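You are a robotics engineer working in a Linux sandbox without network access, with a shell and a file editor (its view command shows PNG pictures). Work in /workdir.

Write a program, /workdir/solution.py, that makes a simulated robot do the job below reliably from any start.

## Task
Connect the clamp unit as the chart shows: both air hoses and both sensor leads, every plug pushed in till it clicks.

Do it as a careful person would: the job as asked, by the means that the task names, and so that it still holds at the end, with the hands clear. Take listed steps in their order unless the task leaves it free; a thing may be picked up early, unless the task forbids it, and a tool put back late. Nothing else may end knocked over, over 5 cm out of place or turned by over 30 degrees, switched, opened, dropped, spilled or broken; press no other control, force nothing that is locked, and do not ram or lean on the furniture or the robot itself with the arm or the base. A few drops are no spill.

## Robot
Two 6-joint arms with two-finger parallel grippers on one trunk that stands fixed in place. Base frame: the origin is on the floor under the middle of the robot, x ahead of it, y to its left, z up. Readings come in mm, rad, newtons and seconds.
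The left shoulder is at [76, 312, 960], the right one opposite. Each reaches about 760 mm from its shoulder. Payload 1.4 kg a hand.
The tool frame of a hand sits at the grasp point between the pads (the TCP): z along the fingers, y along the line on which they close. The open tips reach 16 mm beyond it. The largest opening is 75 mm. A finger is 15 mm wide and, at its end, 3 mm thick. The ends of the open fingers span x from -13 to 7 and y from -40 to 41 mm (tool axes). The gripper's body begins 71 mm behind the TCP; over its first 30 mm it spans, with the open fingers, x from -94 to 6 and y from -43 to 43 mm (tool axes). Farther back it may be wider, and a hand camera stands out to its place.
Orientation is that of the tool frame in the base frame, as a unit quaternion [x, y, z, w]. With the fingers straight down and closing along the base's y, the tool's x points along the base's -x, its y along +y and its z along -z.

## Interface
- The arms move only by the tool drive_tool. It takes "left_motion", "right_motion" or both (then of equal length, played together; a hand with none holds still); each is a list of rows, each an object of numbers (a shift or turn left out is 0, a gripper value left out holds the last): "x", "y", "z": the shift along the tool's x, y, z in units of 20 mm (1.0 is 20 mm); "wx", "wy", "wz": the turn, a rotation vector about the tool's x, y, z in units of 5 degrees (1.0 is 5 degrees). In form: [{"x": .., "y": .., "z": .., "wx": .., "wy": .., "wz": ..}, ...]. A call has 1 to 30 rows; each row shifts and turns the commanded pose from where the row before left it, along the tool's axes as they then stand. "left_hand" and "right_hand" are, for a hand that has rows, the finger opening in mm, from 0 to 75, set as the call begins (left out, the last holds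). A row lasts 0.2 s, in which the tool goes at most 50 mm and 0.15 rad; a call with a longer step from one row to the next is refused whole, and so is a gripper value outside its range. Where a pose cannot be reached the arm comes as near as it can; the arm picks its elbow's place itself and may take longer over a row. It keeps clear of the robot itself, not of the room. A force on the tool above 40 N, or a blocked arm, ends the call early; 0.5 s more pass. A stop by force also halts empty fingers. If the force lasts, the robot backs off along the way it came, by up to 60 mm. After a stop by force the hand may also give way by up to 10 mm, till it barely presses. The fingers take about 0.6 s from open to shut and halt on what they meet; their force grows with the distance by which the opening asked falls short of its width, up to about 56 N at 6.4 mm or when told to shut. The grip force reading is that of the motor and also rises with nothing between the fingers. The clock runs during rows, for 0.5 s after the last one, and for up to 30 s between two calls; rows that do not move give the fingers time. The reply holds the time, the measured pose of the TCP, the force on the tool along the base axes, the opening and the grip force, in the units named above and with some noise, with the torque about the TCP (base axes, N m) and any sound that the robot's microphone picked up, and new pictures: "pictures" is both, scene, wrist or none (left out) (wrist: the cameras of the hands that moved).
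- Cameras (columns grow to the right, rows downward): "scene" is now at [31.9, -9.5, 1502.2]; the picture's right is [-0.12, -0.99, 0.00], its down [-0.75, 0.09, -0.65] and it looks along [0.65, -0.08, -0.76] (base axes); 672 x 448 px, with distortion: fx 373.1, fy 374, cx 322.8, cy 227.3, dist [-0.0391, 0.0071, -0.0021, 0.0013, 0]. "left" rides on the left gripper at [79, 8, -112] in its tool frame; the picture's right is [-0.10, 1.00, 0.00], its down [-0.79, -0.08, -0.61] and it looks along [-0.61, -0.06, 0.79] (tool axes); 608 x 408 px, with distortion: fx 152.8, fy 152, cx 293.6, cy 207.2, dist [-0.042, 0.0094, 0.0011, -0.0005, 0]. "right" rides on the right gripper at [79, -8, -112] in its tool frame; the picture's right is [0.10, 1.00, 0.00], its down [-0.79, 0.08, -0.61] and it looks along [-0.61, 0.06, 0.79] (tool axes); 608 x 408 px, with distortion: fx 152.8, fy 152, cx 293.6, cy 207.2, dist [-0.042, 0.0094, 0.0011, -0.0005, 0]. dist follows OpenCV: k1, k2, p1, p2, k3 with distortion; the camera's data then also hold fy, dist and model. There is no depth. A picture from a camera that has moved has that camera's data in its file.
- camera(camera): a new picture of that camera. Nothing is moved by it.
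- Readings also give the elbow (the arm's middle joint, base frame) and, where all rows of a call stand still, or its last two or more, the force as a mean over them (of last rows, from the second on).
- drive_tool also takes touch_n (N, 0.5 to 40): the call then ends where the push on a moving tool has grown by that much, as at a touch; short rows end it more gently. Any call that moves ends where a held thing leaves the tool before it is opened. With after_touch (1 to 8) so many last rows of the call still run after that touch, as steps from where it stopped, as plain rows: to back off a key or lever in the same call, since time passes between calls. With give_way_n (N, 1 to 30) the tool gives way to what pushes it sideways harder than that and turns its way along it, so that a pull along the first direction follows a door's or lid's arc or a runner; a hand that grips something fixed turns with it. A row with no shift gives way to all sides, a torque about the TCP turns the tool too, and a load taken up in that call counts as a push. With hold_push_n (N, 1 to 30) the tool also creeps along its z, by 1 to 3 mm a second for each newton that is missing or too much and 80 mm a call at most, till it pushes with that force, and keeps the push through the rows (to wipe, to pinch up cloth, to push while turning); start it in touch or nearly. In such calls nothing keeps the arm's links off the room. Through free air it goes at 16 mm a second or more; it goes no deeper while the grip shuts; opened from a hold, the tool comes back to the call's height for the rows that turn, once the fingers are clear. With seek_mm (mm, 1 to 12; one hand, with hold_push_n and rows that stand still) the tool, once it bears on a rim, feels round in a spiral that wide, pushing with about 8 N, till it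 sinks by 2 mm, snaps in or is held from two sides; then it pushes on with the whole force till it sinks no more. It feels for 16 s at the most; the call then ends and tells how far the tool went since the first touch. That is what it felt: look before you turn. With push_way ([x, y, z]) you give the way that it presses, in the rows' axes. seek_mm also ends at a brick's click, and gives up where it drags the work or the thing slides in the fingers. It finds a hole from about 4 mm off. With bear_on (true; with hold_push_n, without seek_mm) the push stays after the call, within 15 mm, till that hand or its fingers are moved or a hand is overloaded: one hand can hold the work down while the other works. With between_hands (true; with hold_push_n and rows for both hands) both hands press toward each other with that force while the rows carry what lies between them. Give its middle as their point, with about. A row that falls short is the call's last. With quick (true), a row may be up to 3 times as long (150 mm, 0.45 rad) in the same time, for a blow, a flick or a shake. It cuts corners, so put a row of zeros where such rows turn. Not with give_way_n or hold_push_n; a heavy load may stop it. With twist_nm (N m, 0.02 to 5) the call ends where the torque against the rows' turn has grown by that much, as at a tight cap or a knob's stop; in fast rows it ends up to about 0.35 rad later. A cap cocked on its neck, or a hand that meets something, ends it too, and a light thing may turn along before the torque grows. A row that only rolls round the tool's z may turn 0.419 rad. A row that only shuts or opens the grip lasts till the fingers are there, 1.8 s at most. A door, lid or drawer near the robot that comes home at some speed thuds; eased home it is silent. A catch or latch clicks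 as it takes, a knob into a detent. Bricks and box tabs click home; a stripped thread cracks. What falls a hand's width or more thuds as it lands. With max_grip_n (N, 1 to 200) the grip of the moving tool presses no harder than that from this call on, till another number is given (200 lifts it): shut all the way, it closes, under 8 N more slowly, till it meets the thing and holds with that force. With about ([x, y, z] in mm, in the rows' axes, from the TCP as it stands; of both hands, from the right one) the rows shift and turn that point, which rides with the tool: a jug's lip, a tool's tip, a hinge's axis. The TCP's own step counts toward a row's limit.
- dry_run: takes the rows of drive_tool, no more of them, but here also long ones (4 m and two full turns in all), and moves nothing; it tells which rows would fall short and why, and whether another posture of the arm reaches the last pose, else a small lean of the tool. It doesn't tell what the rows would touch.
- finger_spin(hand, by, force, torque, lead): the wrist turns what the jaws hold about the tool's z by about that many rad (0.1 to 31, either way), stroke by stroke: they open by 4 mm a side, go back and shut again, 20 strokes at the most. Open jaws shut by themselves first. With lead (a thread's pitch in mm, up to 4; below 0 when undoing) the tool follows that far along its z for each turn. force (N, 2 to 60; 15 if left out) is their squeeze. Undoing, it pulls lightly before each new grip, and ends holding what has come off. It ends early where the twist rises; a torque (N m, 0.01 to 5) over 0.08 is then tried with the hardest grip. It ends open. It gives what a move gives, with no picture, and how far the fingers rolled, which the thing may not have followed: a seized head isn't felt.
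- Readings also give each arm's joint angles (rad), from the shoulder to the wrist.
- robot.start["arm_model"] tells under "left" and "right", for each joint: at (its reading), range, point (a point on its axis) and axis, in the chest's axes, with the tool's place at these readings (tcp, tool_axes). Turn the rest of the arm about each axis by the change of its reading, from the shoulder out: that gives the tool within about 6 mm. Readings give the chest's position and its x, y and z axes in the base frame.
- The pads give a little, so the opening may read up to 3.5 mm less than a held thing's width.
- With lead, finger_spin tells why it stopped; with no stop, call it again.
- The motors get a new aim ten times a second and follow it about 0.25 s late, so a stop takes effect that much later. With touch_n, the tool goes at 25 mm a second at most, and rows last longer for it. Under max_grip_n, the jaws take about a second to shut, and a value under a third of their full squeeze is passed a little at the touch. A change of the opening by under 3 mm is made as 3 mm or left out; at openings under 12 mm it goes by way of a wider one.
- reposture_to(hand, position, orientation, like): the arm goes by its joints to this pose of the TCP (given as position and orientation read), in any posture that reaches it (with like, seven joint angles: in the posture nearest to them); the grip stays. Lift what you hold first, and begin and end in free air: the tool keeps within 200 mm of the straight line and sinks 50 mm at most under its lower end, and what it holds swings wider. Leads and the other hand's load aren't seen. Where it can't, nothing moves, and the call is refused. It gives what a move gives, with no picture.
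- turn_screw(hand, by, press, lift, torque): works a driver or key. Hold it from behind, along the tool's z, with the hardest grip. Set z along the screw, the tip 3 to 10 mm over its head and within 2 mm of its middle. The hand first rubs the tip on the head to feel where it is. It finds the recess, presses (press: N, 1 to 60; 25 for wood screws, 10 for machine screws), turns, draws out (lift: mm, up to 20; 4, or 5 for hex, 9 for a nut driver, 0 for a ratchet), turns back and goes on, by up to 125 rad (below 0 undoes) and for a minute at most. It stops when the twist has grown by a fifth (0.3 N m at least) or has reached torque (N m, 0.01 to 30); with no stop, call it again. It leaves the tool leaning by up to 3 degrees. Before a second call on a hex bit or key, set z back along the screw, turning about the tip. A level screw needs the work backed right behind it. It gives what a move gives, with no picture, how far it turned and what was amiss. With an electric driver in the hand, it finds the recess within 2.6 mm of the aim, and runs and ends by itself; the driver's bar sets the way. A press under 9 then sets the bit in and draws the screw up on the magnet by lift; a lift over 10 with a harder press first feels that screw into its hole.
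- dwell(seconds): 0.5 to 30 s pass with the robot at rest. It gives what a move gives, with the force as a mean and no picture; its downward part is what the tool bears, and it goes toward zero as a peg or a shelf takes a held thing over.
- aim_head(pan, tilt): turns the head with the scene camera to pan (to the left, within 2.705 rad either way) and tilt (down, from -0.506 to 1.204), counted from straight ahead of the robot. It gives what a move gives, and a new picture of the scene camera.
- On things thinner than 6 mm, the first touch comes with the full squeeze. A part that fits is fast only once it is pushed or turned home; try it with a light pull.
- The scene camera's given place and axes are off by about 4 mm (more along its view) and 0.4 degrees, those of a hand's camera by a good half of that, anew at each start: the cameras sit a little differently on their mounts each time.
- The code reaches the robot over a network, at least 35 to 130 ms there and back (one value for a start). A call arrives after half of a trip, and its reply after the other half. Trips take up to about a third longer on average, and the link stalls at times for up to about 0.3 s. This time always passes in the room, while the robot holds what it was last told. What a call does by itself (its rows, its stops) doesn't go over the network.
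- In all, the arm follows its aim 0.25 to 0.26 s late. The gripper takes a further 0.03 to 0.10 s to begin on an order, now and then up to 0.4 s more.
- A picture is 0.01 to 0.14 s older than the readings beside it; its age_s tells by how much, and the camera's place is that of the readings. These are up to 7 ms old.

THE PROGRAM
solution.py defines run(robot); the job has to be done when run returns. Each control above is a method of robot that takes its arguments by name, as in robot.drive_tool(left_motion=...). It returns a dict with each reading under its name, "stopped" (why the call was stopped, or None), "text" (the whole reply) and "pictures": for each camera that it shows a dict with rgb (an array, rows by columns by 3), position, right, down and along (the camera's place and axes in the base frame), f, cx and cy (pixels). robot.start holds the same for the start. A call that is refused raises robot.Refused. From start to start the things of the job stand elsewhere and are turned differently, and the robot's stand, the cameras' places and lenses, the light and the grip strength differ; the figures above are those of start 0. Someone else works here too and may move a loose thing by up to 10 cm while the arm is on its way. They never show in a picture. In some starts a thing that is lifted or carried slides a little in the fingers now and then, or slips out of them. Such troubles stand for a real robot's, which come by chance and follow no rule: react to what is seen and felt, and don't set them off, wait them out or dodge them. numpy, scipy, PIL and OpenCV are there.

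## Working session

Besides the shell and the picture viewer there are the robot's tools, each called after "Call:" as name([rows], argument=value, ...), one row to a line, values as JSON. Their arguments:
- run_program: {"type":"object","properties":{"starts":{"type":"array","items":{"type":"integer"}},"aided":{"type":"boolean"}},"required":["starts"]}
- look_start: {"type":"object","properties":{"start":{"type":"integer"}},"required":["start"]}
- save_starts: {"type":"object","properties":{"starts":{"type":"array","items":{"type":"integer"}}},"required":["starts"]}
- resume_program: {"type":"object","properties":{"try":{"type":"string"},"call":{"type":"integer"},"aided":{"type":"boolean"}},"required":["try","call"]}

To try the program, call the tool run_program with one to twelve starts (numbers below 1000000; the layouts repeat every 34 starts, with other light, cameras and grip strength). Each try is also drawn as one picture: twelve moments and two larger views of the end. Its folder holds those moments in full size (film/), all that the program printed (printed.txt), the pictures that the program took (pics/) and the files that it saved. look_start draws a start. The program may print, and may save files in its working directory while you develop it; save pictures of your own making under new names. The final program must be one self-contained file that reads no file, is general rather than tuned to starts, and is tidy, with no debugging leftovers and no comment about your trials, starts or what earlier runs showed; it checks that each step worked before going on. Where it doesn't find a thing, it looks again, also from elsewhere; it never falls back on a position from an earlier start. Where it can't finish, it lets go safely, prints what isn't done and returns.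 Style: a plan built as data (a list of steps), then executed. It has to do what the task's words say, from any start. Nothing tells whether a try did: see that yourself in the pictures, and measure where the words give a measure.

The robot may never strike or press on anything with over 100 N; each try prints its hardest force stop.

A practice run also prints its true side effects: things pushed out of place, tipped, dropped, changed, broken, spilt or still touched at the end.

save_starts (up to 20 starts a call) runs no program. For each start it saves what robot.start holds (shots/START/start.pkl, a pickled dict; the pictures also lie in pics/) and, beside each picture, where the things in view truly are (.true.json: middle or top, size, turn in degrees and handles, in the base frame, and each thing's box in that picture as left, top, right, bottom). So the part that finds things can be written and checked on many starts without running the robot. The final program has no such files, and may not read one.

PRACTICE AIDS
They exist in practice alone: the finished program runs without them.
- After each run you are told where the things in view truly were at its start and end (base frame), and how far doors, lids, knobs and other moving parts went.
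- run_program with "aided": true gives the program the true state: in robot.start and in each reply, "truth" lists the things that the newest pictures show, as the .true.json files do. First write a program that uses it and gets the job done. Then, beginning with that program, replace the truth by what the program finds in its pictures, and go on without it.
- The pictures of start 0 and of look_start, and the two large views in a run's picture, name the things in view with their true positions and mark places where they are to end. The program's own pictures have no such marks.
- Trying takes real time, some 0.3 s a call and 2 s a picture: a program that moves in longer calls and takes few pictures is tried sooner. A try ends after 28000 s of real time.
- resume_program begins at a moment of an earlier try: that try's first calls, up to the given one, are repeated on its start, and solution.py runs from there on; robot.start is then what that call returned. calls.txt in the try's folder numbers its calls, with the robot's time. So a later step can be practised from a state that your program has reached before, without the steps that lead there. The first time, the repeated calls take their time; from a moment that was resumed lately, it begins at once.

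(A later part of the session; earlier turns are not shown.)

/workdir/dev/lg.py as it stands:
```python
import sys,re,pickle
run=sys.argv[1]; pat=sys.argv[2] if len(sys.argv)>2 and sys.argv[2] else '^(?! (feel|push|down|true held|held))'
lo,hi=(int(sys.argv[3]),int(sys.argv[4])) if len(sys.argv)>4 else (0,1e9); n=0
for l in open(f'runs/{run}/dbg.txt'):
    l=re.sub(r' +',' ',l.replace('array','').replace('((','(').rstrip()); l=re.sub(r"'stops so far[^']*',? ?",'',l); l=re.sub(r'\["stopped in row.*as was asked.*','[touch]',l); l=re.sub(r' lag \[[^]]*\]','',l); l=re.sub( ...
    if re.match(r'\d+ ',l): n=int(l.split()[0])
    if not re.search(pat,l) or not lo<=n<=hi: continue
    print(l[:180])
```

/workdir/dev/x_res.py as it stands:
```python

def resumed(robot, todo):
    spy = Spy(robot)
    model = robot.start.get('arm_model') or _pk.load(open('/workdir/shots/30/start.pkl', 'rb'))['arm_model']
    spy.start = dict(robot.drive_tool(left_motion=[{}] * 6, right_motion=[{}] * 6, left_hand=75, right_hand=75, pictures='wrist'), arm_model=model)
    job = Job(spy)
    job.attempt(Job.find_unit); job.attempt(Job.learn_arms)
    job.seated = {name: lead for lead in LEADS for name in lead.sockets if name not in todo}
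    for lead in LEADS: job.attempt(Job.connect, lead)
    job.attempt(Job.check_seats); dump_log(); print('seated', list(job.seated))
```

```bash
cd /workdir && cat src/p6_job.py
```

```text
# ---------------------------------------------------------------- the job

GOOD_MATCH = 0.87
ATTEMPTS = 7
TURNING_COST = 9.0
FLEX = 0.2  # mm that the hand gives for each newton, unseen by the readings
AIM_OFFSETS = [(0, 1), (0, 3), (0, -1), (0, 4.5)]
# The steps of a push: N, and degrees of pitch and yaw. A plug that does not click may be cocked, so it is rocked.
PUSHES = [(force, 0, 0) for force in (6, 8, 10, 12, 15, 18, 21, 23, 25)] + [
    (25, 5, 0), (25, 8, 0), (25, 3, 0), (25, -4, 0), (25, -5, 0), (25, 0, 5), (25, 0, 9), (25, 0, 0), (25, 0, -7),
    (25, 0, -9), (27, 0, 0), (30, 0, 0)]
SEARCH_PLACES = [(-90, y, 0) for y in (0, 150, 300, 450, -150, -300, -450)] + [(60, 450, 0), (60, -450, 0)]


def in_fingers(plug):
    """The pose, in the hand's frame, that a plug takes as the pads shut on it."""
    along = unit_vector(plug[:3, 0] * [1, 0, 1])
    up = np.cross(along, EY) * np.sign(along[0]) * -1
    return pose(plug[:3, 3] * [1, 0, 1], np.c_[along, np.cross(up, along), up])


def holds_plug(arm):
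    return 10.5 < arm.reading("width") < 15.5


def seat_share(view, lead, socket):
    """How much of the lead's colour shows where the back of a plug in the socket would be."""
    seat = before_socket(socket, PIN_LENGTH)
    image = view.stains(lead, norm(seat[:3, 3] - view.pose[:3, 3]))
    points = carry(seat, np.stack(np.meshgrid(np.arange(-28, -11, 4), (-2.5, 0, 2.5), 0), -1)[:, :, 0])
    return float(view.colours(view.project(points), image)[..., 0].max(0).mean())


class Job:
    def __init__(self, robot):
        self.robot = robot
        self.arms = [Arm(robot, name) for name in ("left", "right")]
        self.unit = self.head = None
        self.seated = {}  # the lead in each socket that is done
        self.turned = []  # a lead for each time that it was turned round
        self.mirages = []  # a lead and a place for each time that a close look did not find its plug there

    # -------- looking

    def park(self, arm):
        rest = arm.frame @ pose((245, arm.side * 470, 995), attitude(0, 12 * DEG))
        if norm(gap(arm.command, rest)[:3]) > 30:
            above = nudged(arm.command, np.r_[0, 0, max(0, arm.frame[2, 3] + 900 - arm.command[2, 3]), 0, 0, 0])
            arm.follow([above, rest], stride=45)
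            lag = gap(arm.command, arm.read)
            if norm(lag[:3]) > 6 or norm(lag[3:]) > 1.5 * DEG:
                say("resync", deg6(lag))  # DEV
                arm.command = arm.read

    def park_both(self):
        for arm in self.arms:
            self.park(arm)

    def head_view(self):
        self.park_both()
        view = View(self.robot.camera(camera="scene")["pictures"]["scene"])
        balance(view, self.head)
        view.pose = self.head
        return view

    def find_unit(self):
        self.park_both()
        for pan, tilt in ((0, 1.0), (0.15, 0.95), (-0.15, 0.95), (0, 0.8)):
            view = View(self.robot.aim_head(pan=pan, tilt=tilt)["pictures"]["scene"])
            self.unit = find_unit(view)
            if self.unit is not None:
                self.head = view.pose
                for arm in self.arms:
                    arm.set_frame(self.unit)
                say("unit", self.unit[:3, 3], heading_of(self.unit[:3, 0]) / DEG)  # DEV
                return
        raise DeadEnd("the clamp unit is not in view")

    def learn_arms(self):
        """Looks at the unit with each hand, to learn how far the hands are from their readings."""
        for arm in self.arms:
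            for y, heading in ((150, 0), (230, -50)):
                arm.move(pose((-90, arm.side * y, 130), attitude(arm.side * heading * DEG, 28 * DEG)),
                         opening=OPENING, picture=True)
                view = arm.look()
                show(arm, "learn %.2f %s" % (view.share, deg6(arm.error.at(arm.joints))))  # DEV
            self.park(arm)

    def sightings(self, view, lead, **where):
        """What may be loose plugs of the lead in the view, best first, each with its match."""
        for name in self.seated:
            view.hide(carry(before_socket(name, PIN_LENGTH), np.vstack([p for p, _ in plug_pieces(lead)])), view.pose, 1)
        found = find_plugs(view, lead, **where)
        say("   found", lead.name, [(p5(p), round(float(m), 2)) for p, m in found if m > 0.7][:3])  # DEV
        return found

    def likely(self, view, lead, **where):
        """The sightings, those ranked lower that a close look has not borne out before."""
        def doubt(plug):
            return 0.04 * sum(other is lead and norm(place - plug[:3, 3]) < 25 for other, place in self.mirages)

        found = [(plug, match - doubt(plug)) for plug, match in self.sightings(view, lead, **where)]
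        return sorted(found, key=lambda sighting: -sighting[1])

    def inspect(self, lead, place):
        """The lead's plugs that a hand's camera sees round a place on the bench."""
        arm = self.arms[int(place[1] < 0)]
        for other in self.arms:
            if other is not arm:
                self.park(other)
        spot = np.array([min(place[0], -40 if abs(place[1]) < 400 else 60) - 30, place[1], 140])
        arm.move(pose(spot, attitude(heading_of(spot - arm.shoulder) / 2, 15 * DEG)), opening=75, picture=True)
        view = arm.look()
        show(arm, "inspect %.2f" % view.share)  # DEV
        return [plug for plug, match in self.likely(view, lead, near=np.array(place), radius=120) if match > GOOD_MATCH]

    def loose_plugs(self, lead, count):
        """Finds that many loose plugs of the lead: with the head and, failing that, with the hands."""
        found = self.likely(self.head_view(), lead)
        say_truth(self, lead)  # DEV
        plugs = [plug for plug, match in found if match > GOOD_MATCH + 0.04][:count]
        doubtful = [plug[:3, 3] for plug, match in found[len(plugs):] if match > 0.65][:3]
        for place in doubtful + ([] if plugs else SEARCH_PLACES):
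            if len(plugs) >= count:
                break
            for plug in self.inspect(lead, place):
                if all(norm(plug[:3, 3] - other[:3, 3]) > 20 for other in plugs):
                    plugs.append(plug)
        return plugs[:count]

    # -------- taking a plug

    def hover(self, lead, plug, grip):
        """Looks at the plug from just above. Gives it as seen from there, and the hand's pose."""
        arm = grip.arm
        for other in self.arms:
            if other is not arm:
                self.park(other)
        above = hand_for(plug, grip, HOVER)
        high = [pose((*m[:2, 3], max(m[2, 3], 160)), m[:3, :3]) for m in (arm.where, above)]
        arm.move(*high, above, opening=OPENING, picture=True)
        view = arm.look()
        show(arm, "hover %.2f" % view.share)  # DEV
        for sighting in self.sightings(view, lead, near=plug[:3, 3], radius=45, count=4):
            seen, match = fit_tilt(view, lead, *sighting)
            if match > GOOD_MATCH and norm(seen[:3, 3] - plug[:3, 3]) < 30 and seen[:3, 0] @ plug[:3, 0] > 0.9:
                return seen, view.hand
        self.mirages.append((lead, plug[:3, 3]))
        raise Trouble(f"the plug of the {lead.name} is not where it was")

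    def touch_down(self, arm):
        """Lowers the hand till the bench bears it. The joints' friction can feel like a touch."""
        for _ in range(4):
            height = arm.read[2, 3]
            if not arm.shift((0, 0, -35), touch_n=3.5, stride=5, settle=0):
                raise Trouble("the fingers did not meet the bench")
            say("     down", round(arm.read[2, 3] - height, 1), arm.force)  # DEV
            if arm.force[2] > 3 or height - arm.read[2, 3] < 0.8:
                return

    def take(self, lead, plug, grip):
        """Grips the plug and lifts it a little. Gives its pose in the hand's frame."""
        arm = grip.arm
        arm.missed.append((plug[:3, 3], grip))
        from_above, hand = self.hover(lead, plug, grip)
        arm.shift(gap(hand, hand_for(from_above, grip, 14)), stride=25)
        for _ in range(3):
            self.touch_down(arm)
            view = arm.look()
            sunk = -carry(view.hand, FINGER_HEEL)[2]
            show(arm, "touch %.2f sunk %.1f" % (view.share, sunk))  # DEV
            if sunk < -9:
                raise Trouble("something keeps the fingers off the bench")
            if view.anchored and sunk < -4.5:  # a finger stands on a cable
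                sunk = 0.0
            view.pose, hand = (nudged(m, np.r_[0, 0, sunk, 0, 0, 0]) for m in (view.pose, view.hand))
            plug = refit_plug(view, lead, from_above)
            miss = gap(hand, hand_for(plug, grip))
            say("   between", p5(plug), "miss", deg6(miss))  # DEV
            if norm(miss[:2]) > 18:
                raise Trouble(f"the plug of the {lead.name} is not between the fingers")
            if abs(miss[:3] @ plug[:3, 0]) < 4 and abs(miss[:3] @ plug[:3, 1]) < 4:
                break
            arm.shift((0, 0, 9), settle=0)
            arm.shift(miss * [1.2, 1.2, 0, 0, 0, 1], stride=10)
        else:
            raise Trouble("the fingers did not get round the plug")
        arm.grip(0, picture=True)  # DEV
        show(arm, "shut")  # DEV
        if not holds_plug(arm):
            self.let_go(arm)
            raise Trouble(f"the fingers did not shut on the plug of the {lead.name}")
        arm.missed.pop()
        held = in_fingers(inverse(hand) @ plug)
        say("   drawn back", p5(drawn_back(arm.where @ held, self.seated)))  # DEV
        self.bring(arm, held, drawn_back(arm.where @ held, self.seated), stride=12)
        return held

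    def bring(self, arm, held, *places, **options):
        """Moves the held plug through these poses."""
        arm.move(*[place @ inverse(held) for place in places], **options)
        if not holds_plug(arm):
            raise Trouble("the plug has slipped in the fingers")

    def let_go(self, arm):
        arm.grip(OPENING)
        arm.shift((0, 0, 70), settle=0)

    def lay_down(self, arm, held, *places):
        self.bring(arm, held, *places, stride=20)
        self.touch_down(arm)
        self.let_go(arm)

    def turn_round(self, lead, plug, grip, place):
        """Lays a plug that points at the robot down sideways, where it can be taken from behind."""
        say("turn round to", p5(place))  # DEV
        held = self.take(lead, plug, grip)
        self.turned.append(lead)
        self.lay_down(grip.arm, held, *turning_route(grip.arm.where @ held, place))

    def uncross(self, lead, other):
        """Where a U lies across a straight lead, lifts it off and lays it down beside the unit."""
        for _ in range(2):
            view = self.head_view()
            plugs, others = ([plug for plug, match in self.sightings(view, each) if match > 0.8][:2] for each in (lead, other))
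            say_truth(self, lead); say_truth(self, other)  # DEV
            if not crosses(plugs, others):
                return
            plug = min(plugs, key=lambda plug: abs(plug[1, 3]))
            side = np.sign(plug[1, 3])
            behind = max(100, max(others, key=lambda end: side * end[1, 3])[0, 3] + 110)
            places = [(less / 10, lying_at((behind - less, side * 380), np.pi), None) for less in (0, 20, 40, 60)]
            cost, grip, place = best_move(plug, places, self.arms, obstacles(self.seated))
            if cost == np.inf:
                raise DeadEnd(f"no hand can lift the {lead.name} off the {other.name}")
            say("plan uncross", lead.name, p5(plug), grip[1:], p5(place), cost)  # DEV
            held, arm = self.take(lead, plug, grip), grip.arm
            arm.move(*lifting_route(arm.where, place), stride=20)
            self.lay_down(arm, held, *turning_route(place, place)[2:])

    # -------- plugging in

    def line_up(self, arm, held, socket, offset):
        """Brings the plug's tip just before the socket. Gives the view from there and the hand's goal."""
        def goal(depth):
            return nudged(before_socket(socket, depth), np.r_[0, offset, 0, 0, 0]) @ inverse(held)

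        self.bring(arm, held, goal(-17) @ held, stride=10)
        arm.shift(gap(arm.where, goal(-14)), stride=5, settle=2)
        step = gap(arm.where, goal(-11))
        for depth, slack in ((-11, 3), (-9, 4), (-8, 6)):
            arm.shift(step, stride=5, settle=2, picture=True)
            view = arm.look()
            show(arm, "front %.2f tip %s" % (view.share, carry(view.hand @ held, TIP * EX) - socket_at(socket)))  # DEV
            say_held(self, view, held)  # DEV
            if not view.anchored:
                raise Trouble(f"the hand's camera does not make out socket {socket}")
            if norm((carry(view.hand @ held, TIP * EX) - socket_at(socket))[1:] - offset) < slack:
                return view, goal(depth)
            step = 0.7 * gap(view.hand, goal(depth + 2))
        raise Trouble(f"the plug does not come before socket {socket}")

    def push_in(self, arm, held, socket, offset):
        """One go at the socket. Tells whether the plug clicked."""
        tip = carry(held, TIP * EX)
        view, goal = self.line_up(arm, held, socket, offset)
        error = gap(arm.read, view.hand)
        straight = turn(-error[3:]) @ goal[:3, :3]

        def tip_place():
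            return carry(nudged(arm.read, error), tip) - socket_at(socket) + FLEX * min(arm.force[0], 0) * EX

        arm.clicked = False
        for _ in range(13):
            miss = gap(nudged(arm.read, error), goal) * 0.6
            miss[1:3] = 0.6 * (offset - tip_place()[1:]) - np.cross(miss[3:], arm.read[:3, :3] @ tip)[1:]
            miss[0] = 1.0 if -6 < tip_place()[0] < 0 and norm(offset - tip_place()[1:]) > 1 else 2.0
            arm.shift(miss, stride=4, settle=2)
            say("     feel", tip_place(), arm.force)  # DEV
            if tip_place()[0] > 2 or (arm.force[0] < -4 and tip_place()[0] > -4):
                break
        depths = []
        for force, pitch, yaw in PUSHES:
            rotation = turn(np.array([0, -pitch, yaw]) * DEG) @ straight
            arm.press(force, tip, rotation)
            say("     push", force, tip_place(), arm.force, deg6(gap(nudged(arm.read, error), goal))[3:], extra(arm.reply))  # DEV
            depths.append(tip_place()[0])
            on_rim = force >= 12 and depths[-1] < min(force / 3 - 1.5, depths[0] + 3.5)
            if arm.clicked or on_rim or depths[-1] > 22 or norm(tip_place()[1:] - offset) > 9:
                break
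        for force in [f for f in (12, 4, 0) if f < force]:
            arm.press(force, tip, rotation)
        say("     eased", tip_place(), arm.force, arm.clicked)  # DEV
        return arm.clicked

    def plug_in(self, lead, plug, grip, partner, socket):
        arm = grip.arm
        held = self.take(lead, plug, grip)
        say("   held", held[:3, 3], held[:3, 0])  # DEV
        there, back = route(lead, arm.where @ held, partner, socket, self.seated)
        self.bring(arm, held, *there, stride=20, picture=True)
        arm.look()
        for offset in AIM_OFFSETS:
            if self.push_in(arm, held, socket, np.array(offset, float)):
                self.seated[socket] = lead
                self.let_go(arm)
                return
            arm.shift((-14, 0, 0), stride=4)
        self.lay_down(arm, held, *back)
        raise Trouble(f"the plug did not click into socket {socket}")

    def release(self, arm):
        """Puts whatever the hand holds on the bench, and takes the hand away."""
        def lower():
            here = arm.where
            if abs(here[1, 3]) < 360:
                arm.move(pose((min(here[0, 3], -65), here[1, 3], here[2, 3]), here[:3, :3]), stride=15)
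            arm.shift((0, 0, min(0, 35 - here[2, 3])), stride=15)
            self.touch_down(arm)

        width, shut = arm.reading("width"), arm.reading("width") < OPENING - 4
        for action in [lower] * (shut and width > 2) + [lambda: self.let_go(arm)] * shut:
            try:
                action()
            except Trouble as trouble:
                print(f"While letting go: {trouble}")

    def connect_end(self, lead):
        """Takes one loose plug of the lead to its socket; a plug that points the wrong way is turned first."""
        free = [name for name in lead.sockets if name not in self.seated]
        plugs = self.loose_plugs(lead, len(free))
        if not plugs:
            raise DeadEnd(f"no loose plug of the {lead.name} is in view")
        pairs = list(zip(plugs, plugs[::-1] if len(plugs) == 2 else [None]))
        boxes, options = obstacles(self.seated), []
        for plug, partner in pairs:
            for socket in free:
                cost, grip = best_grip(plug, socket, self.arms, boxes)
                if len(free) == 2:
                    cost += socket_cost(lead, plug, partner, socket, self.seated)
                options.append((cost, self.plug_in, plug, grip, partner, socket))
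        effort = TURNING_COST * (1 + self.turned.count(lead))
        if cheapest(options)[0] > effort:
            for plug, partner in pairs:
                cost, grip, place = best_turn(lead, plug, partner, self.arms, self.seated)
                options.append((effort + cost, self.turn_round, plug, grip, place))
        cost, action, *arguments = cheapest(options)
        if cost == np.inf or self.turned.count(lead) > ATTEMPTS:
            raise DeadEnd(f"no hand can take a plug of the {lead.name}")
        grip = arguments[1]  # DEV
        say("plan", lead.name, arguments[3] if len(arguments) > 3 else None, grip.arm.name, "B" if grip.backward else "F", p5(arguments[0]), grip.lean / DEG, grip.skew / DEG, np.array([o[0] for o in options]))  # DEV
        action(lead, *arguments)

    def connect(self, lead):
        while any(name not in self.seated for name in lead.sockets):
            self.connect_end(lead)

    def check_seats(self):
        """Looks whether every plug that clicked is still in its socket."""
        view = self.head_view()
        for name, lead in list(self.seated.items()):
            say("seat", name, round(seat_share(view, lead, name), 2))  # DEV
            if seat_share(view, lead, name) < 0.4:
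                print(f"{lead.name}: the plug has left socket {name}")
                del self.seated[name]

    def attempt(self, action, *arguments):
        """Takes one step of the plan; where it goes wrong, lets go and begins it anew."""
        for _ in range(ATTEMPTS):
            try:
                return action(self, *arguments)
            except Trouble as trouble:
                print(f"In the step {action.__name__}: {trouble}")
                say("TROUBLE", self.robot.n, trouble)  # DEV
                for arm in self.arms:
                    self.release(arm)
                if isinstance(trouble, DeadEnd):
                    return


LEADS = (BLACK, YELLOW, BLUE, GREEN)
PLAN = [
    (Job.find_unit,),
    (Job.learn_arms,),
    (Job.uncross, BLUE, BLACK),
    (Job.uncross, GREEN, YELLOW),
    *[(Job.connect, lead) for lead in LEADS],
    (Job.check_seats,),
    *[(Job.connect, lead) for lead in LEADS],
    (Job.check_seats,),
]


def run(robot):
    robot = Spy(robot)  # DEV
    job = Job(robot)
    for step in PLAN:
        job.attempt(*step)
        dump_log()  # DEV
        if job.unit is None:
            break
    missing = [f"{lead.name} to {name}" for lead in LEADS for name in lead.sockets if name not in job.seated]
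    print("Not done: " + ", ".join(missing) if missing else "All eight plugs clicked and are in their sockets.")
```

Call:
resume_program(try="030_start200", call=305, aided=true)

```text
start 200: the program ran to its end; ended at 629 s after 45 calls; force stops 0; side effects: none; picture: runs/031_start200/film.png
truly, at the start (base frame, mm): blue air hose middle [636.0, 456.0, 744.0]; blue hose plug middle [546.0, 508.0, 747.0], turned -99.0 degrees; blue hose plug middle [534.0, 433.0, 747.0], turned -99.0 degrees; black air hose middle [338.0, 168.0, 744.0]; black hose plug middle [334.0, 358.0, 747.0], turned 1.0 degrees; black hose plug middle [342.0, -21.0, 747.0], turned 1.0 degrees; yellow sensor lead middle [392.0, -230.0, 744.0]; yellow sensor plug middle [395.0, -41.0, 747.0], turned -1.0 degrees; yellow sensor plug middle [392.0, -419.0, 748.0], turned -4.0 degrees; green sensor lead middle [432.0, -349.0, 744.0]; green sensor plug middle [335.0, -311.0, 747.0], turned -89.0 degrees; green sensor plug middle [336.0, -387.0, 747.0], turned -90.0 degrees
truly, at the end (base frame, mm): blue air hose middle [354.0, 201.0, 781.0]; blue hose plug middle [450.0, 155.0, 790.0], turned 89.0 degrees; blue hose plug middle [450.0, 245.0, 790.0], turned 90.0 degrees; black air hose middle [360.0, 187.0, 782.0]; black hose plug middle [450.0, 295.0, 790.0], turned -89.0 degrees; black hose plug middle [449.0, 80.0, 790.0], turned 90.0 degrees; yellow sensor lead middle [364.0, -99.0, 774.0]; yellow sensor plug middle [449.0, 10.0, 790.0], turned -89.0 degrees; yellow sensor plug middle [449.0, -210.0, 790.0], turned -91.0 degrees; green sensor lead middle [365.0, -167.0, 772.0]; green sensor plug middle [449.0, -255.0, 790.0], turned 91.0 degrees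; green sensor plug middle [449.0, -85.0, 790.0], turned 90.0 degrees
seated ['OPEN', '2', 'SWITCH', 'X2', '4', 'SHUT', 'PART', 'X3']
```

```bash
cd /workdir && python3 dev/lg.py 031_start200 'push|feel|front|held|between|found|eased|plan' | cut -c1-220 | head -60
```

```text
 found green lead [([-107.4, -267.1, 7.2, -0.1, -35.3]), 0.96), ([-176.9, -128.6, 7.2, -0.2, 80.6]), 0.81), ([-181.1, -156.5, 7.2, 0., -97.4]), 0.79)]
plan green lead X3 right F [-107.4 -267.1 7.2 -0.1 -35.3] 28.0 0.0 [0.]
 found green lead [([-106.5, -266.9, 7.5, 0.3, -34.9]), 0.97)]
 between [-106. -265.8 7.1 0.2 -35.9] miss [0.3 -1.5 -0.1 0.6 -0.1 -0.4]
 held [-3.03 -0. 12.52] [-0.88 -0. 0.48]
19 front 0.59 tip [-10.72 0.35 0.72] at [-50.85 -274.72 60.05] F [-1.7, -0.1, 0.4] w 12.7 51.9
 true held [-8. 7. 2.] 88.0 84
 feel [-9.42 0.6 0.48] [-0.98 -0.17 0.15]
 feel [-9.18 1.18 0.6] [-1.78 -0.23 -0.17]
 feel [-8.09 -0.63 -0.3] [-1.74 -0.09 0.22]
 feel [-5.3 0.31 1.06] [-1.59 -0.11 0.27]
 feel [-3.64 0.82 1.34] [-1.87 -0.53 0.5]
 feel [-0.55 0.14 0.74] [-1.54 -0.13 0.48]
 feel [2.12 -0.21 1.8] [-1.89 -0.01 0.42]
 push 6 [5.26 0.34 2.87] [-3.45 0.38 -1.89] [0.2 0.7 0.1]
 push 8 [6.11 -0.19 3.47] [-5.22 0.45 -4.] [0.1 0.7 0.2]
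 push 10 [7.08 0.19 3.58] [-6.67 -0.76 -3.05] [-0.2 0.4 0.1]
 push 12 [8.18 -0.34 3.78] [-10.65 -0.3 -2.69] [-0.1 0.4 0.1]
 push 15 [8.6 -0.57 3.78] [-12.06 0.34 -0.36] [0.1 0.4 0.2]
 push 18 [10.44 -0.47 3.67] [-15.09 0.01 0.69] [-0.2 0.7 0.2]
 push 21 [10.17 -0.43 3.42] [-21.04 -0.56 6.67] [-0.2 0.2 0.3]
 push 23 [10.21 -0.66 3.14] [-21.11 0.05 8.57] [0.1 -0. 0.2]
 push 25 [10.34 -0.72 3.94] [-24.12 0.23 8.39] [-0.1 0.1 0.1]
 push 25 [14.86 -0.43 4.69] [-16.34 -0.11 3.9] [-0.4 4.1 0.1]
 push 25 [17.81 -0.44 5.6] [-18.54 0.32 6.79] [-0.4 7.3 0.1] ['heard: snap']
 eased [16.38 0.85 3.07] [-5.77 -0.17 4.] True
```

```bash
cd /workdir && cat src/p3_plugs.py
```

```text
# ---------------------------------------------------------------- the plugs
# A plug's frame: x toward its tip, the origin in the middle of its coloured body.

Lead = namedtuple("Lead", "name colour air sockets")
BLACK = Lead("black hose", (0.25, 0.25, 0.25), True, ("OPEN", "2"))
YELLOW = Lead("yellow lead", (1.05, 0.92, 0.28), False, ("SWITCH", "X2"))
BLUE = Lead("blue hose", (0.25, 0.42, 0.95), True, ("4", "SHUT"))
GREEN = Lead("green lead", (0.25, 0.68, 0.33), False, ("X3", "PART"))
BRASS = (0.68, 0.57, 0.33)
TIP = 33.0
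PLUG_RADIUS = 7.2
PIN_LENGTH = 13.0
BENCH = (-184, 330, -605, 605)  # the x and y ranges of its top
FARTHEST = 250  # the x beyond which no plug can be reached
CHART = (130, 330, -300, 300, 0, 400)
LYING = np.array([10, 10, 0.8, 2 * DEG, 20 * DEG])  # doubt in a plug's x, y, z, pitch and heading


def lying_at(place, heading):
    return pose([place[0], place[1], PLUG_RADIUS], turn(heading * EZ))


def plug_pieces(lead):
    """The convex pieces of a plug, from the tip backward: their points, and which stain they show."""
    angles = np.arange(12) * np.pi / 6
    pin, cable = (3.5, 2.6) if lead.air else (4.5, 2.0)
    metal = (0.0, float(lead.air))
    pieces = [([(0, pin - 1.5), (2, pin), (13, pin)], metal),
              ([(13, PLUG_RADIUS), (23, PLUG_RADIUS)], metal),
              ([(23, PLUG_RADIUS), (44.5, PLUG_RADIUS), (48, 4)], (1.0, 0.0)),
              ([(48, 4), (57, 3.5)], (1.0, 0.0)),
              ([(57, cable), (72, cable)], (1.0, 0.0))]
    return [(np.vstack([np.c_[0 * angles + TIP - back, r * np.cos(angles), r * np.sin(angles)] for back, r in rings]),
             np.array(stain)) for rings, stain in pieces]


def hue_share(rgb, colour):
    """How much of this colour's hue each pixel holds."""
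    hue = np.subtract(colour, np.mean(colour))
    chroma = rgb - rgb.mean(-1, keepdims=True)
    along = chroma @ unit_vector(hue)
    return ((along - 0.7 * norm(chroma - along[..., None] * unit_vector(hue)) - 0.005) / norm(hue)).astype(np.float32)


def stains(view, lead, distance):
    """Per pixel, from 0 to 1, how much it looks like the lead and like brass, for a plug about that far off."""
    def disc(radius):
        size = int(radius * view.focal[0] / distance) * 2 + 3
        return cv2.getStructuringElement(cv2.MORPH_ELLIPSE, (size, size))

    def stain(colour, least):
        share = hue_share(view.rgb, colour)
        peak = cv2.GaussianBlur(cv2.dilate(share, disc(3)), (0, 0), 1)
        return np.clip(share / np.maximum(0.75 * peak, least), 0, 1)

    brass = stain(BRASS, 0.3) * lead.air
    if lead is not BLACK:
        return np.dstack([stain(lead.colour, np.clip(distance / 1200, 0.22, 0.5)), brass])
    light = view.rgb.max(2)
    dark = np.clip((0.8 - light / np.maximum(cv2.morphologyEx(light, cv2.MORPH_CLOSE, disc(13)), 0.05)) / 0.4, 0, 1)
    return np.dstack([dark * np.clip(1.3 - 4 * np.ptp(view.rgb, axis=2) / (light + 0.3), 0, 1), brass])


def on_bench(points, margin=0.0):
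    x, y = points[..., 0], points[..., 1]
    return (x > BENCH[0] + margin) & (x < BENCH[1] - margin) & (y > BENCH[2] + margin) & (y < BENCH[3] - margin)


def at_height(view, pixels, height):
    """Where the pixels' rays come down to that height."""
    rays, eye = view.rays(pixels), view.pose[:3, 3]
    return eye + rays * ((height - eye[2]) / np.minimum(rays[..., 2], -1e-3))[..., None]


class Patch:
    """The pixels round a plug in one view, for comparing with the plug's model."""

    def __init__(self, view, lead, plug, margin):
        self.view, self.pieces = view, plug_pieces(lead)
        eye = view.pose[:3, 3]
        distance = norm(plug[:3, 3] - eye)
        outline = view.project(carry(plug, np.vstack([points for points, _ in self.pieces])))
        mask = np.zeros_like(view.hidden)
        cv2.fillConvexPoly(mask, cv2.convexHull(np.rint(outline).astype(np.int32)), 1)
        size = int(margin * view.focal[0] / distance + 2) * 2 + 1
        self.pixels = np.argwhere(cv2.dilate(mask, np.ones((size, size), np.uint8)))[:, ::-1]
        self.seen = view.stains(lead, distance)[self.pixels[:, 1], self.pixels[:, 0]]
        rays = view.rays(self.pixels.astype(float))
        part, axis, depth = cast(eye, rays)
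        behind = FACE_COLOURS[part, axis]
        clear = view.shows(self.pixels) & (depth * norm(rays) > distance - 10)
        plain = (part < 0) & on_bench(at_height(view, self.pixels.astype(float), 0), 3)
        alike = ~plain if lead is BLACK else hue_share(behind, lead.colour) > 0.2
        self.weight = np.c_[clear & ~alike, clear & (hue_share(behind, BRASS) < 0.2) & lead.air].astype(float)
        cable = [(TIP - back, y, z) for back, r in ((64, 5), (95, 22)) for y in (-r, r) for z in (-7, 5)]
        self.weight[self.outside(carry(plug, cable)) < 0] = 0

    def outside(self, points):
        """How many pixels each pixel lies outside the outline of a convex body."""
        hull = cv2.convexHull(self.view.project(points).astype(np.float32))[:, 0]
        normals = unit_vector(np.roll(hull, -1, 0) - hull)[:, ::-1] * [1, -1]
        return (self.pixels @ normals.T - (hull * normals).sum(1)).max(1)

    def drawn(self, plug):
        image = np.zeros_like(self.seen)
        eye = carry(inverse(plug), self.view.pose[:3, 3])[0]
        for points, stain in sorted(self.pieces, key=lambda piece: -abs(piece[0][:, 0].mean() - eye)):
            cover = 0.5 - 0.5 * np.tanh(self.outside(carry(plug, points)) / 1.2)
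            image += cover[:, None] * (stain - image)
        return image

    def misfit(self, plug):
        return ((self.drawn(plug) - self.seen) * self.weight).ravel()

    def match(self, plug):
        """From 0 to 1: how well the picture shows a plug there."""
        drawn = self.drawn(plug)
        weight = self.weight * (self.outside(carry(plug, np.vstack([p for p, _ in self.pieces]))) < 2)[:, None]
        shared, due = (weight * drawn * self.seen).sum(0), (weight * drawn ** 2).sum(0)
        shape = 2 * shared[0] / (due[0] + (weight * self.seen ** 2).sum(0)[0] + 0.05 * (drawn[:, 0] ** 2).sum() + 1)
        return shape * min(1.0, (shared[1] + 2) / (0.4 * due[1] + 2))


def has_cable(view, lead, plug):
    """Whether the lead's colour goes on behind the plug, as far as the view can tell."""
    image = view.stains(lead, norm(plug[:3, 3] - view.pose[:3, 3]))
    arc = np.array([level(angle) for angle in np.arange(-45, 46, 3) * DEG])
    gaps = 0
    for length in (20, 35, 50):  # another lead may lie across it at one of these
        points = carry(plug, (-24, 0, -3) - length * arc)
        pixels = view.project(points)
        if view.shows(pixels).all() and in_sight(view.pose[:3, 3], points).all():
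            gaps += view.colours(pixels, image)[:, 0].max() < 0.12
    return gaps < 2


def fit_plug(view, lead, guess, doubt):
    """The plug's pose that fits the view best, and how well it matches."""
    def moved(step):
        step = step * doubt
        lift = 20 * np.sin(max(0, step[3])) * EZ  # with its tail raised, it rests on its collar
        return guess @ pose(step[:3] + lift, turn(np.r_[0, step[3:]]))

    step = np.zeros(5)
    for margin in (6, 3):
        patch = Patch(view, lead, moved(step), margin)

        def misfit(s):
            return np.r_[patch.misfit(moved(s)) / 0.6, s]

        for _ in range(5):
            now = misfit(step)
            probes = np.diag([0.1, 0.1, 0.1, 0.005, 0.005] / doubt)
            rates = np.stack([(misfit(step + probe) - now) / probe.sum() for probe in probes], 1)
            change = np.linalg.solve(rates.T @ rates, -rates.T @ now)
            step = step + change
            if np.all(np.abs(change) < probes.diagonal()):
                break
    return moved(step), patch.match(moved(step))


def tilted(plug):
    """Whether the plug's tail is raised, as where its cable is twisted or lies over another."""
    return plug[2, 0] < -np.sin(4.8 * DEG)


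def fit_tilt(view, lead, plug, match):
    """A sighting from close by, fitted anew if the plug turns out not to lie flat."""
    seen, better = fit_plug(view, lead, lying_at(plug[:2, 3], heading_of(plug[:3, 0])), LYING * [1, 1, 0.3, 4, 1])
    say("     tilt", p5(seen)[3], round(better, 2))  # DEV
    return (seen, better) if tilted(seen) else (plug, match)


def refit_plug(view, lead, plug):
    """A plug that was seen from above, corrected by a view from between the fingers, where that shows it."""
    for along in () if tilted(plug) else (0, -9, 9):
        guess = lying_at(carry(plug, along * EX), heading_of(plug[:3, 0]))
        seen, match = fit_plug(view, lead, guess, LYING * [1, 1, 0.3, 0.3, 1])
        say("     refit", along, round(match, 2))  # DEV
        if match > 0.5 and norm(seen[:3, 3] - plug[:3, 3]) < 18:
            sight = unit_vector((seen - view.pose)[:3, 3] * [1, 1, 0])  # so low a view tells little of the distance
            return nudged(seen, np.r_[0.65 * sight * (sight @ (plug - seen)[:3, 3]), 0, 0, 0])
    return plug


def plug_candidates(view, lead, near, radius, count):
    """Rough poses of what may be the lead's plugs lying on the bench within the radius."""
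    eye = view.pose[:3, 3]
    image = view.stains(lead, norm(near - eye))
    pixels = np.argwhere((image[..., 0] > 0.45) & (view.hidden == 0))[:, ::-1].astype(float)
    places = at_height(view, pixels, PLUG_RADIUS)
    places = places[on_bench(places, -15) & (places[:, 0] < FARTHEST) & (norm(places - near) < radius)]
    places = places[np.unique(np.rint(places[:, :2] / 2.5), axis=0, return_index=True)[1]]
    places = places[in_sight(eye, places) & ~((places[:, 0] > CHART[0]) & (np.abs(places[:, 1]) < CHART[3]))]
    if not len(places):
        return []
    probes = np.array([(x, y, 0, 1 / 12) for x in (7, 2, -3, -8) for y in (-4.5, 0, 4.5)]  # x, y, stain, weight
                      + [(x, 0, 0, 0.1) for x in (-18, -24, -32)]
                      + [(x, y, 0, -0.12) for x, r in ((5, 12), (-7, 12), (-26, 9)) for y in (-r, r)]
                      + [(x, 0, 0, -0.2) for x in (19, 27)]
                      + [(x, y, 1, 0.15) for x, y in ((16, -3), (16, 3), (24, 0))])
    headings = np.arange(30) * np.pi / 15
    scores = []
    for heading in headings:
        across = unit_vector(np.cross(places - eye, level(heading)))[:, None]
        points = places[:, None] + probes[:, :1] * level(heading) + probes[:, 1:2] * across
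        seen = view.colours(view.project(points), image)
        scores.append(seen[:, np.arange(len(probes)), probes[:, 2].astype(int)] @ probes[:, 3])
    scores, found = np.array(scores), []
    while len(found) < count and scores.max() > 0.3:
        h, p = np.unravel_index(scores.argmax(), scores.shape)
        found.append(lying_at(places[p], headings[h]))
        scores[np.ix_(np.abs(wrap(headings - headings[h])) < 1, norm(places - places[p]) < 16)] = 0
    return found


def find_plugs(view, lead, near=np.zeros(3), radius=1000.0, count=8):
    """The plugs of the lead that lie in view, best first, each with its match."""
    fits = [fit_plug(view, lead, guess, LYING) for guess in plug_candidates(view, lead, near, radius, count)]
    plugs = []
    for plug, match in sorted(fits, key=lambda fit: -fit[1]):
        whole = view.shows(view.project(carry(plug, np.outer((0, 8, 16), EX)))).all() and has_cable(view, lead, plug)
        if whole and all(norm(plug[:3, 3] - other[:3, 3]) > 14 for other, _ in plugs):
            plugs.append((plug, match))
    return plugs
```

```bash
cd /workdir && cat > dev/x_a.py <<'EOF'
ATTEMPTS = 2
def run(robot): resumed(robot, ['X3'])
EOF
./mk.sh dev/x_res.py dev/x_a.py && cat src/p4_arm.py
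```

```text
# ---------------------------------------------------------------- the arms

FINGERS_DOWN = np.diag([-1.0, 1.0, -1.0])
JOINTS = [0, 1, 3, 4, 5, 6]  # of the seven readings, those that move
FINGER_TIP = np.array([0.0, 0.0, 16.0])
ROW_MM, ROW_RAD = 20.0, 5 * DEG
ELBOW_BEND = 0.45  # the least
STIFFNESS = np.array([180, 270, 275, 13.3, 13.9, 12]) * 1000  # of the joints, N mm per rad
# A finger's outline as the hand's camera sees it, from the far edge of its pad round the tip.
FINGER = np.array([(-38.3, 0.5, -30), (-14.5, 0.3, 5), (0, 0, 16.2), (6.7, 1.9, 16.1), (6.3, 7.4, -13.1), (6.7, 22.4, -50)])
FINGER_ROOT = np.array([(-55, 0, -55), (6.5, 0, -13), (6.5, 0, -60), (6.5, 30, -60), (6.5, 30, -75)])
PALM = np.array([(x, y, z) for x in (0, -90) for y in (-42, 42) for z in (-62, -200)], float)
MIRROR = np.array([1, -1, 1])


class Trouble(Exception):
    """A step did not work."""


class DeadEnd(Trouble):
    """A step did not work, and would not work if it were tried again at once."""


def attitude(heading, lean):
    """The hand with its camera behind it as seen along the heading, the fingers leant forward."""
    return turn(heading * EZ) @ turn(-lean * EY) @ FINGERS_DOWN


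def hand_heading(m):
    return heading_of(np.cross(m[:3, 1], EZ))


def row_between(start, end):
    shift = start[:3, :3].T @ (end[:3, 3] - start[:3, 3]) / ROW_MM
    twist = turn_vector(start[:3, :3].T @ end[:3, :3]) / ROW_RAD
    return dict(zip(("x", "y", "z", "wx", "wy", "wz"), map(float, np.r_[shift, twist])))


def camera_mount(view, mount, opening):
    """The camera's place on the hand, corrected by where its picture shows the fingers."""
    view.rgb /= np.percentile(view.rgb[150:260, 220:380].reshape(-1, 3), 75, axis=0)
    shares = np.linspace(0.15, 0.85, 6)[:, None]
    points = np.vstack([a + shares * (b - a) for a, b in zip(FINGER, FINGER[1:])]) + opening / 2 * EY
    tangents = np.repeat(unit_vector(np.diff(FINGER, axis=0)), len(shares), axis=0)
    points, tangents = np.vstack([points, points * MIRROR]), np.vstack([tangents, -tangents * MIRROR])
    sides = np.tile([[0.15] * 3, [0.9] * 3], (len(points), 1, 1))
    shift = np.zeros(3)
    for span in (8, 6, 4, 3, 2, 2):
        pixels = view.project(points - shift, mount)
        normals = unit_vector(view.project(points - shift + tangents, mount) - pixels)[:, ::-1] * [1, -1]
        found, score = edge_peaks(*edge_scores(view, pixels, normals, sides, span))
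        rates = np.stack([((view.project(points - shift - e, mount) - pixels) * normals).sum(1) for e in np.eye(3)], 1)
        weight = (score > 0.3) * score / (1 + (2.5 * found / span) ** 2) / 0.3 ** 2
        shift += np.linalg.solve(rates.T @ (rates * weight[:, None]) + np.eye(3) / 4, rates.T @ (weight * found) - shift / 4)
    return nudged(mount, np.r_[shift, 0, 0, 0])


class ReadingError:
    """How far the hand truly is from where it is read: a smooth function of the joint angles,
    learnt from the pictures of the unit by a Kalman filter over random waves."""

    WAVES = 120
    SIZE = np.array([6, 6, 6, 2.2 * DEG, 2.2 * DEG, 2.2 * DEG])
    ROUGHNESS = spread(1.0, 0.3)

    def __init__(self):
        rng = np.random.default_rng(0)
        self.rates = rng.normal(size=(self.WAVES // 2, 6)) / [1.2, 2.0, 2.5, 2.0, 1.5, 2.5]
        self.weights = np.zeros(6 * self.WAVES)
        self.doubt = np.eye(6 * self.WAVES)

    def basis(self, joints):
        phase = self.rates @ joints
        return np.kron(np.diag(self.SIZE), np.r_[np.cos(phase), np.sin(phase)] / np.sqrt(self.WAVES / 2))

    def at(self, joints):
        return self.basis(joints) @ self.weights

    def doubt_at(self, joints):
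        basis = self.basis(joints)
        return basis @ self.doubt @ basis.T + self.ROUGHNESS

    def learn(self, joints, error, doubt):
        before = self.doubt_at(joints)
        gain = self.doubt @ self.basis(joints).T @ np.linalg.inv(before)
        self.weights += gain @ (error - self.at(joints))
        self.doubt -= gain @ (before - doubt) @ gain.T


class Arm:
    """One arm. Its poses are in the frame that set_frame names, at first the base frame."""

    def __init__(self, robot, name):
        self.robot, self.name = robot, name
        self.side = 1 if name == "left" else -1
        self.reply = robot.start
        model = robot.start["arm_model"][name]
        self.axes = unit_vector(np.array(model["axis"])[JOINTS])
        self.pivots, self.zero, self.limits = (np.array(model[k])[JOINTS] for k in ("point", "at", "range"))
        u, _, v = np.linalg.svd(np.array(model["tool_axes"]).T)
        self.tool = pose(model["tcp"], u @ v)
        self.frame = np.eye(4)
        view = View(robot.start["pictures"][name])
        self.mount = camera_mount(view, inverse(self.read) @ view.given, self.reading("width"))
        self.chest = pose(robot.start["chest position"], np.array(robot.start["chest axes"]).T)
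        self.command = self.read
        self.error = ReadingError()
        self.clicked = False
        self.missed = []  # where a grip has failed, and which

    def set_frame(self, frame):
        change = inverse(frame) @ inverse(self.frame)
        self.frame, self.chest, self.command = inverse(frame), change @ self.chest, change @ self.command

    def reading(self, what):
        return self.reply[f"{self.name}_{what}"]

    @property
    def joints(self):
        return np.array(self.reading("joint angles"))[JOINTS]

    @property
    def read(self):
        return self.frame @ pose(self.reading("position"), Rotation.from_quat(self.reading("orientation")).as_matrix())

    @property
    def where(self):
        """The best guess at the hand's true pose."""
        return nudged(self.read, self.error.at(self.joints))

    @property
    def force(self):
        return self.frame[:3, :3] @ (self.reply.get(f"{self.name}_mean force") or self.reading("contact_force"))

    @property
    def shoulder(self):
        return carry(self.chest, self.pivots[0])

    def forward(self, joints):
        """The hand's pose at these joint angles, and its rates of change with them."""
        m, axes, pivots = self.chest, [], []
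        for axis, pivot, rotation in zip(self.axes, self.pivots, turn(self.axes * (joints - self.zero)[:, None])):
            axes.append(m[:3, :3] @ axis)
            pivots.append(carry(m, pivot))
            m = m @ pose(pivot - rotation @ pivot, rotation)
        m = m @ self.tool
        return m, np.vstack([np.cross(axes, m[:3, 3] - pivots).T, np.transpose(axes)])

    def solve(self, target):
        """The joint angles that reach the pose, and how far in rad they stay from their limits."""
        bearing = heading_of(target[:3, 3] - self.shoulder)
        joints = np.array([-self.side * bearing, 0.4, 1.9, 0.5, np.pi / 2,
                           self.side * wrap(hand_heading(target) - bearing)])
        for _ in range(25):
            m, rates = self.forward(joints)
            miss = gap(m, target)
            if norm(miss[:3]) < 0.05 and norm(miss[3:]) < 0.001:
                return joints, float(min((joints - self.limits[:, 0]).min(), (self.limits[:, 1] - joints).min(),
                                         (joints[2] - ELBOW_BEND) / 2))
            step = np.linalg.lstsq(rates, miss, rcond=None)[0]
            joints = joints + step / max(1.0, np.abs(step).max() / 0.4)
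        return joints, -1.0

    def within_reach(self, poses):
        """The poses of a path, each moved as far as it takes to keep the joints off their ends."""
        low, high = self.limits[:, 0] + 0.04, self.limits[:, 1] - 0.04
        low[2] = ELBOW_BEND
        weights = np.array([1, 1, 1, 150, 150, 150])
        joints, reached = self.joints, []
        for target in poses:
            for _ in range(10):
                m, rates = self.forward(joints)
                rates, miss = rates * weights[:, None], gap(m, target) * weights
                wanted = joints + np.linalg.lstsq(rates, miss, rcond=0.001)[0]
                step, free = np.clip(wanted, low, high) - joints, (wanted > low) & (wanted < high)
                step[free] += np.linalg.lstsq(rates[:, free], miss - rates @ step, rcond=0.001)[0]
                joints = np.clip(joints + step / max(1.0, np.abs(step).max() / 0.2), low, high)
                if np.abs(step).max() < 0.001:
                    break
            m = self.forward(joints)[0]
            reached.append(target if norm(gap(m, target) * weights) < 0.3 else m)
        return reached

    def reading_for(self, target):
        """What the readings will show when the hand is truly at the target."""
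        joints, room = self.solve(target)
        return nudged(target, -self.error.at(joints if room > -1 else self.joints))

    def path(self, start, end, stride):
        """Poses from start to end, turning the way round that the wrist allows."""
        headings = []
        for m in (start, end):
            bearing = heading_of(m[:3, 3] - self.shoulder)
            headings.append(bearing + wrap(hand_heading(m) - bearing))
        swing = (headings[1] - headings[0]) * EZ
        rest = turn_vector(start[:3, :3].T @ turn(-swing) @ end[:3, :3])
        shift = end[:3, 3] - start[:3, 3]
        count = int(max(norm(shift) / stride, (norm(swing) + norm(rest)) / min(0.1 + stride / 1000, stride / 200))) + 1
        return [pose(start[:3, 3] + t * shift, turn(t * swing) @ start[:3, :3] @ turn(t * rest))
                for t in np.arange(1, count + 1) / count]

    def drive(self, rows, opening=None, **options):
        options[f"{self.name}_motion"] = rows
        if opening is not None:
            options[f"{self.name}_hand"] = float(opening)
        try:
            self.reply = self.robot.drive_tool(**options)
        except self.robot.Refused as refusal:
            raise Trouble(f"the {self.name} arm: {refusal}") from refusal
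        self.clicked = self.clicked or "snap" in self.reply["text"] or "click" in self.reply["text"]

    def follow(self, aims, stride=35, settle=1, opening=None, picture=False, **options):
        """Commands the hand through poses given as readings. Tells whether it ended at a touch."""
        poses = [self.command]
        for aim in aims:
            poses += self.path(poses[-1], aim, stride)
        if stride > 10:
            wanted, poses = self.within_reach(poses[1:]), poses[:1]
            for aim in wanted:
                poses += self.path(poses[-1], aim, 49)
        poses += poses[-1:] * settle
        while len(poses) > 1:
            part = poses[:31]
            if picture and len(poses) <= 31:
                options["pictures"] = "wrist"
            self.drive([row_between(a, b) for a, b in zip(part, part[1:])], opening, **options)
            stopped = self.reply["stopped"]
            if stopped and "as much as was asked" in stopped:
                way = unit_vector(part[-1][:3, 3] - part[0][:3, 3])
                self.command = nudged(part[-1], np.r_[way * (way @ gap(part[-1], self.read)[:3]), 0, 0, 0])
                return True
            short = re.search(r"out of reach.*?row (\d+).*?short by ([\d.]+) mm", self.reply["text"])
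            if stopped or (short and float(short[2]) > 2):
                self.command = self.read
                raise Trouble(f"the {self.name} arm: {stopped or 'out of reach'}")
            poses = poses[max(1, int(short[1])) if short else len(part) - 1:]
            self.command = poses[0]
        return False

    def move(self, *targets, **options):
        return self.follow([self.reading_for(target) for target in targets], **options)

    def shift(self, step, **options):
        return self.follow([nudged(self.command, np.r_[step, np.zeros(6 - len(step))])], **options)

    def grip(self, opening, picture=False):
        self.follow([], settle=4, opening=opening, picture=picture)

    def press(self, force, tip, rotation):
        """One step toward pushing along x with this force at the tip, while the hand's readings keep the rotation.

        A hard push also bears down a little, along the fingers, which spares the weak wrist.
        """
        rates, lever = self.forward(self.joints)[1], self.read[:3, :3] @ tip
        wanted = force * EX - 0.65 * max(0, force - 9) * EZ
        more = np.clip((wanted + self.force) * [0.8, 0.7, 0.7], [-15, -3, -4], [4.5, 3, 6])
        twist = 0.7 * turn_vector(rotation @ self.read[:3, :3].T)
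        step = (np.linalg.lstsq(rates, np.r_[-np.cross(twist, lever), twist], rcond=None)[0]
                + rates.T @ np.r_[more, np.cross(lever, more)] / STIFFNESS)
        aimed = self.solve(self.command)[0]  # under load the joints' aims lie far from their readings
        self.shift(gap(self.forward(aimed)[0], self.forward(aimed + step)[0]), stride=6, settle=3)

    def look(self):
        """A new picture from the hand's camera, its pose corrected by the unit where that shows."""
        picture = self.reply.get("pictures", {}).get(self.name)
        if picture is None:
            picture = self.robot.camera(camera=self.name)["pictures"][self.name]
        view = View(picture)
        half = self.reading("width") / 2 * EY
        for part in (FINGER[:5] + half, np.vstack([FINGER[[0, 4, 5]], FINGER_ROOT]) + half):
            view.hide(part, self.mount, 1)
            view.hide(part * MIRROR, self.mount, 1)
        view.hide(PALM, self.mount, 3)
        view.pose = self.where @ self.mount
        lever = np.eye(6)
        lever[:3, 3:] = np.cross(view.pose[:3, 3] - self.where[:3, 3], np.eye(3))
        view.doubt = lever @ self.error.doubt_at(self.joints) @ lever.T
        balance(view, view.pose)
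        reach = np.clip(3.5 * view.focal[0] * np.sqrt(view.doubt[3:, 3:].diagonal().max()), 4.5, 20)
        camera, doubt, share = fit_camera(view, view.pose, view.doubt, reach)
        view.anchored = share > 0.5
        view.share = share  # DEV
        if view.anchored:
            view.pose, view.doubt = camera, doubt
            back = np.linalg.inv(lever)
            self.error.learn(self.joints, gap(self.read, camera @ inverse(self.mount)), back @ doubt @ back.T)
        view.hand = view.pose @ inverse(self.mount)
        return view
```

Call:
resume_program(try="030_start200", call=305, aided=true)

```text
start 200: the program ran to its end; ended at 632 s after 45 calls; force stops 0; side effects: none; picture: runs/032_start200/film.png
truly, at the start (base frame, mm): blue air hose middle [636.0, 456.0, 744.0]; blue hose plug middle [546.0, 508.0, 747.0], turned -99.0 degrees; blue hose plug middle [534.0, 433.0, 747.0], turned -99.0 degrees; black air hose middle [338.0, 168.0, 744.0]; black hose plug middle [334.0, 358.0, 747.0], turned 1.0 degrees; black hose plug middle [342.0, -21.0, 747.0], turned 1.0 degrees; yellow sensor lead middle [392.0, -230.0, 744.0]; yellow sensor plug middle [395.0, -41.0, 747.0], turned -1.0 degrees; yellow sensor plug middle [392.0, -419.0, 748.0], turned -4.0 degrees; green sensor lead middle [432.0, -349.0, 744.0]; green sensor plug middle [335.0, -311.0, 747.0], turned -89.0 degrees; green sensor plug middle [336.0, -387.0, 747.0], turned -90.0 degrees
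truly, at the end (base frame, mm): blue air hose middle [354.0, 201.0, 781.0]; blue hose plug middle [450.0, 155.0, 790.0], turned 89.0 degrees; blue hose plug middle [450.0, 245.0, 790.0], turned 90.0 degrees; black air hose middle [360.0, 187.0, 782.0]; black hose plug middle [450.0, 295.0, 790.0], turned -89.0 degrees; black hose plug middle [449.0, 80.0, 790.0], turned 90.0 degrees; yellow sensor lead middle [364.0, -99.0, 774.0]; yellow sensor plug middle [449.0, 10.0, 790.0], turned -89.0 degrees; yellow sensor plug middle [449.0, -210.0, 790.0], turned -91.0 degrees; green sensor lead middle [365.0, -167.0, 772.0]; green sensor plug middle [449.0, -255.0, 790.0], turned 91.0 degrees; green sensor plug middle [449.0, -85.0, 790.0], turned 90.0 degrees
seated ['OPEN', '2', 'SWITCH', 'X2', '4', 'SHUT', 'PART', 'X3']
```

```bash
cd /workdir && python3 dev/lg.py 032_start200 'push|feel|front|held|between|found|eased|plan|tilt|TROUBLE' | cut -c1-220 | head -60
```

```text
 found green lead [([-107.4, -267., 7.2, -0.1, -34.8]), 0.96), ([-168.3, -118.2, 7.2, -0.5, -159.5]), 0.81), ([-146.8, -236.1, 7.2, -0.2, 138.7]), 0.74)]
plan green lead X3 right F [-107.4 -267. 7.2 -0.1 -34.8] 28.0 0.0 [0.]
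 found green lead [([-105.7, -266.9, 7.4, 0.3, -35.5]), 0.97)]
 tilt 4.6 0.97
 between [-105.3 -266.7 7.1 0.2 -35.7] miss [0.2 0.1 -0.1 0.3 -0.4 -0.3]
 held [-2.25 0. 12.08] [-0.88 -0. 0.47]
18 front 0.58 tip [-11.45 -0.31 0.8] at [-50.55 -274.62 60.26] F [-2.8, -0.5, 0.4] w 12.7 51.8
 true held [-8. 6. 2.] 88.0 84
 feel [-9.95 -0.4 0.5] [-1.49 -0.17 0.03]
 feel [-7.19 0.01 1.4] [-1.73 -0.34 0.14]
 feel [-6.03 0.29 0.33] [-1.81 -0.08 0.65]
 feel [-3.98 0.1 0.53] [-2.06 -0.31 0.53]
 feel [-1.71 0.13 1.33] [-1.71 -0.04 -0.17]
 feel [0.41 0.67 1.33] [-1.98 -0.22 -0.25]
 feel [1.69 0.7 1.03] [-1.6 -0.19 -0.04]
 feel [3.37 0.1 0.93] [-1.68 0.03 0.27]
 push 6 [6.33 -1.04 2.46] [-4.9 -0.91 -0.18] [0.3 0.4 0.3]
 push 8 [6.91 -2.03 2.96] [-6.04 0.15 -1.44] [0.3 0.4 0.5]
 push 10 [7.7 -2.11 3.02] [-8.79 0.26 -0.04] [-0.1 0.6 0.]
 push 12 [8.15 -1.6 3.34] [-10.79 -0.69 -2.74] [-0.1 0.4 0.]
 push 15 [8.5 -1.74 3.44] [-11.56 -0.36 -0.22] [-0. 0.4 0.1]
 push 18 [10.67 -1.86 3.46] [-14.76 0.04 -0.28] [-0. 0.4 -0.]
 push 21 [10.15 -2.37 3.36] [-20.36 -0.65 7.01] [0.1 0.4 0.1]
 push 23 [10.06 -2.7 3.28] [-23.58 0.48 9.1] [0.2 0.2 0.1]
 push 25 [10.52 -2.59 3.38] [-21.79 1. 9.74] [-0.1 0.2 0.]
 push 25 [13.94 -2.01 4.57] [-18.59 -0.63 8.07] [-0.4 3.5 0.1]
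 push 25 [18.79 -2.69 6.56] [-18.5 1.64 3.04] [-0.5 7.9 0.4] ['heard: snap']
 eased [16.48 -0.04 2.91] [-5.35 -0.3 4.4] True
```

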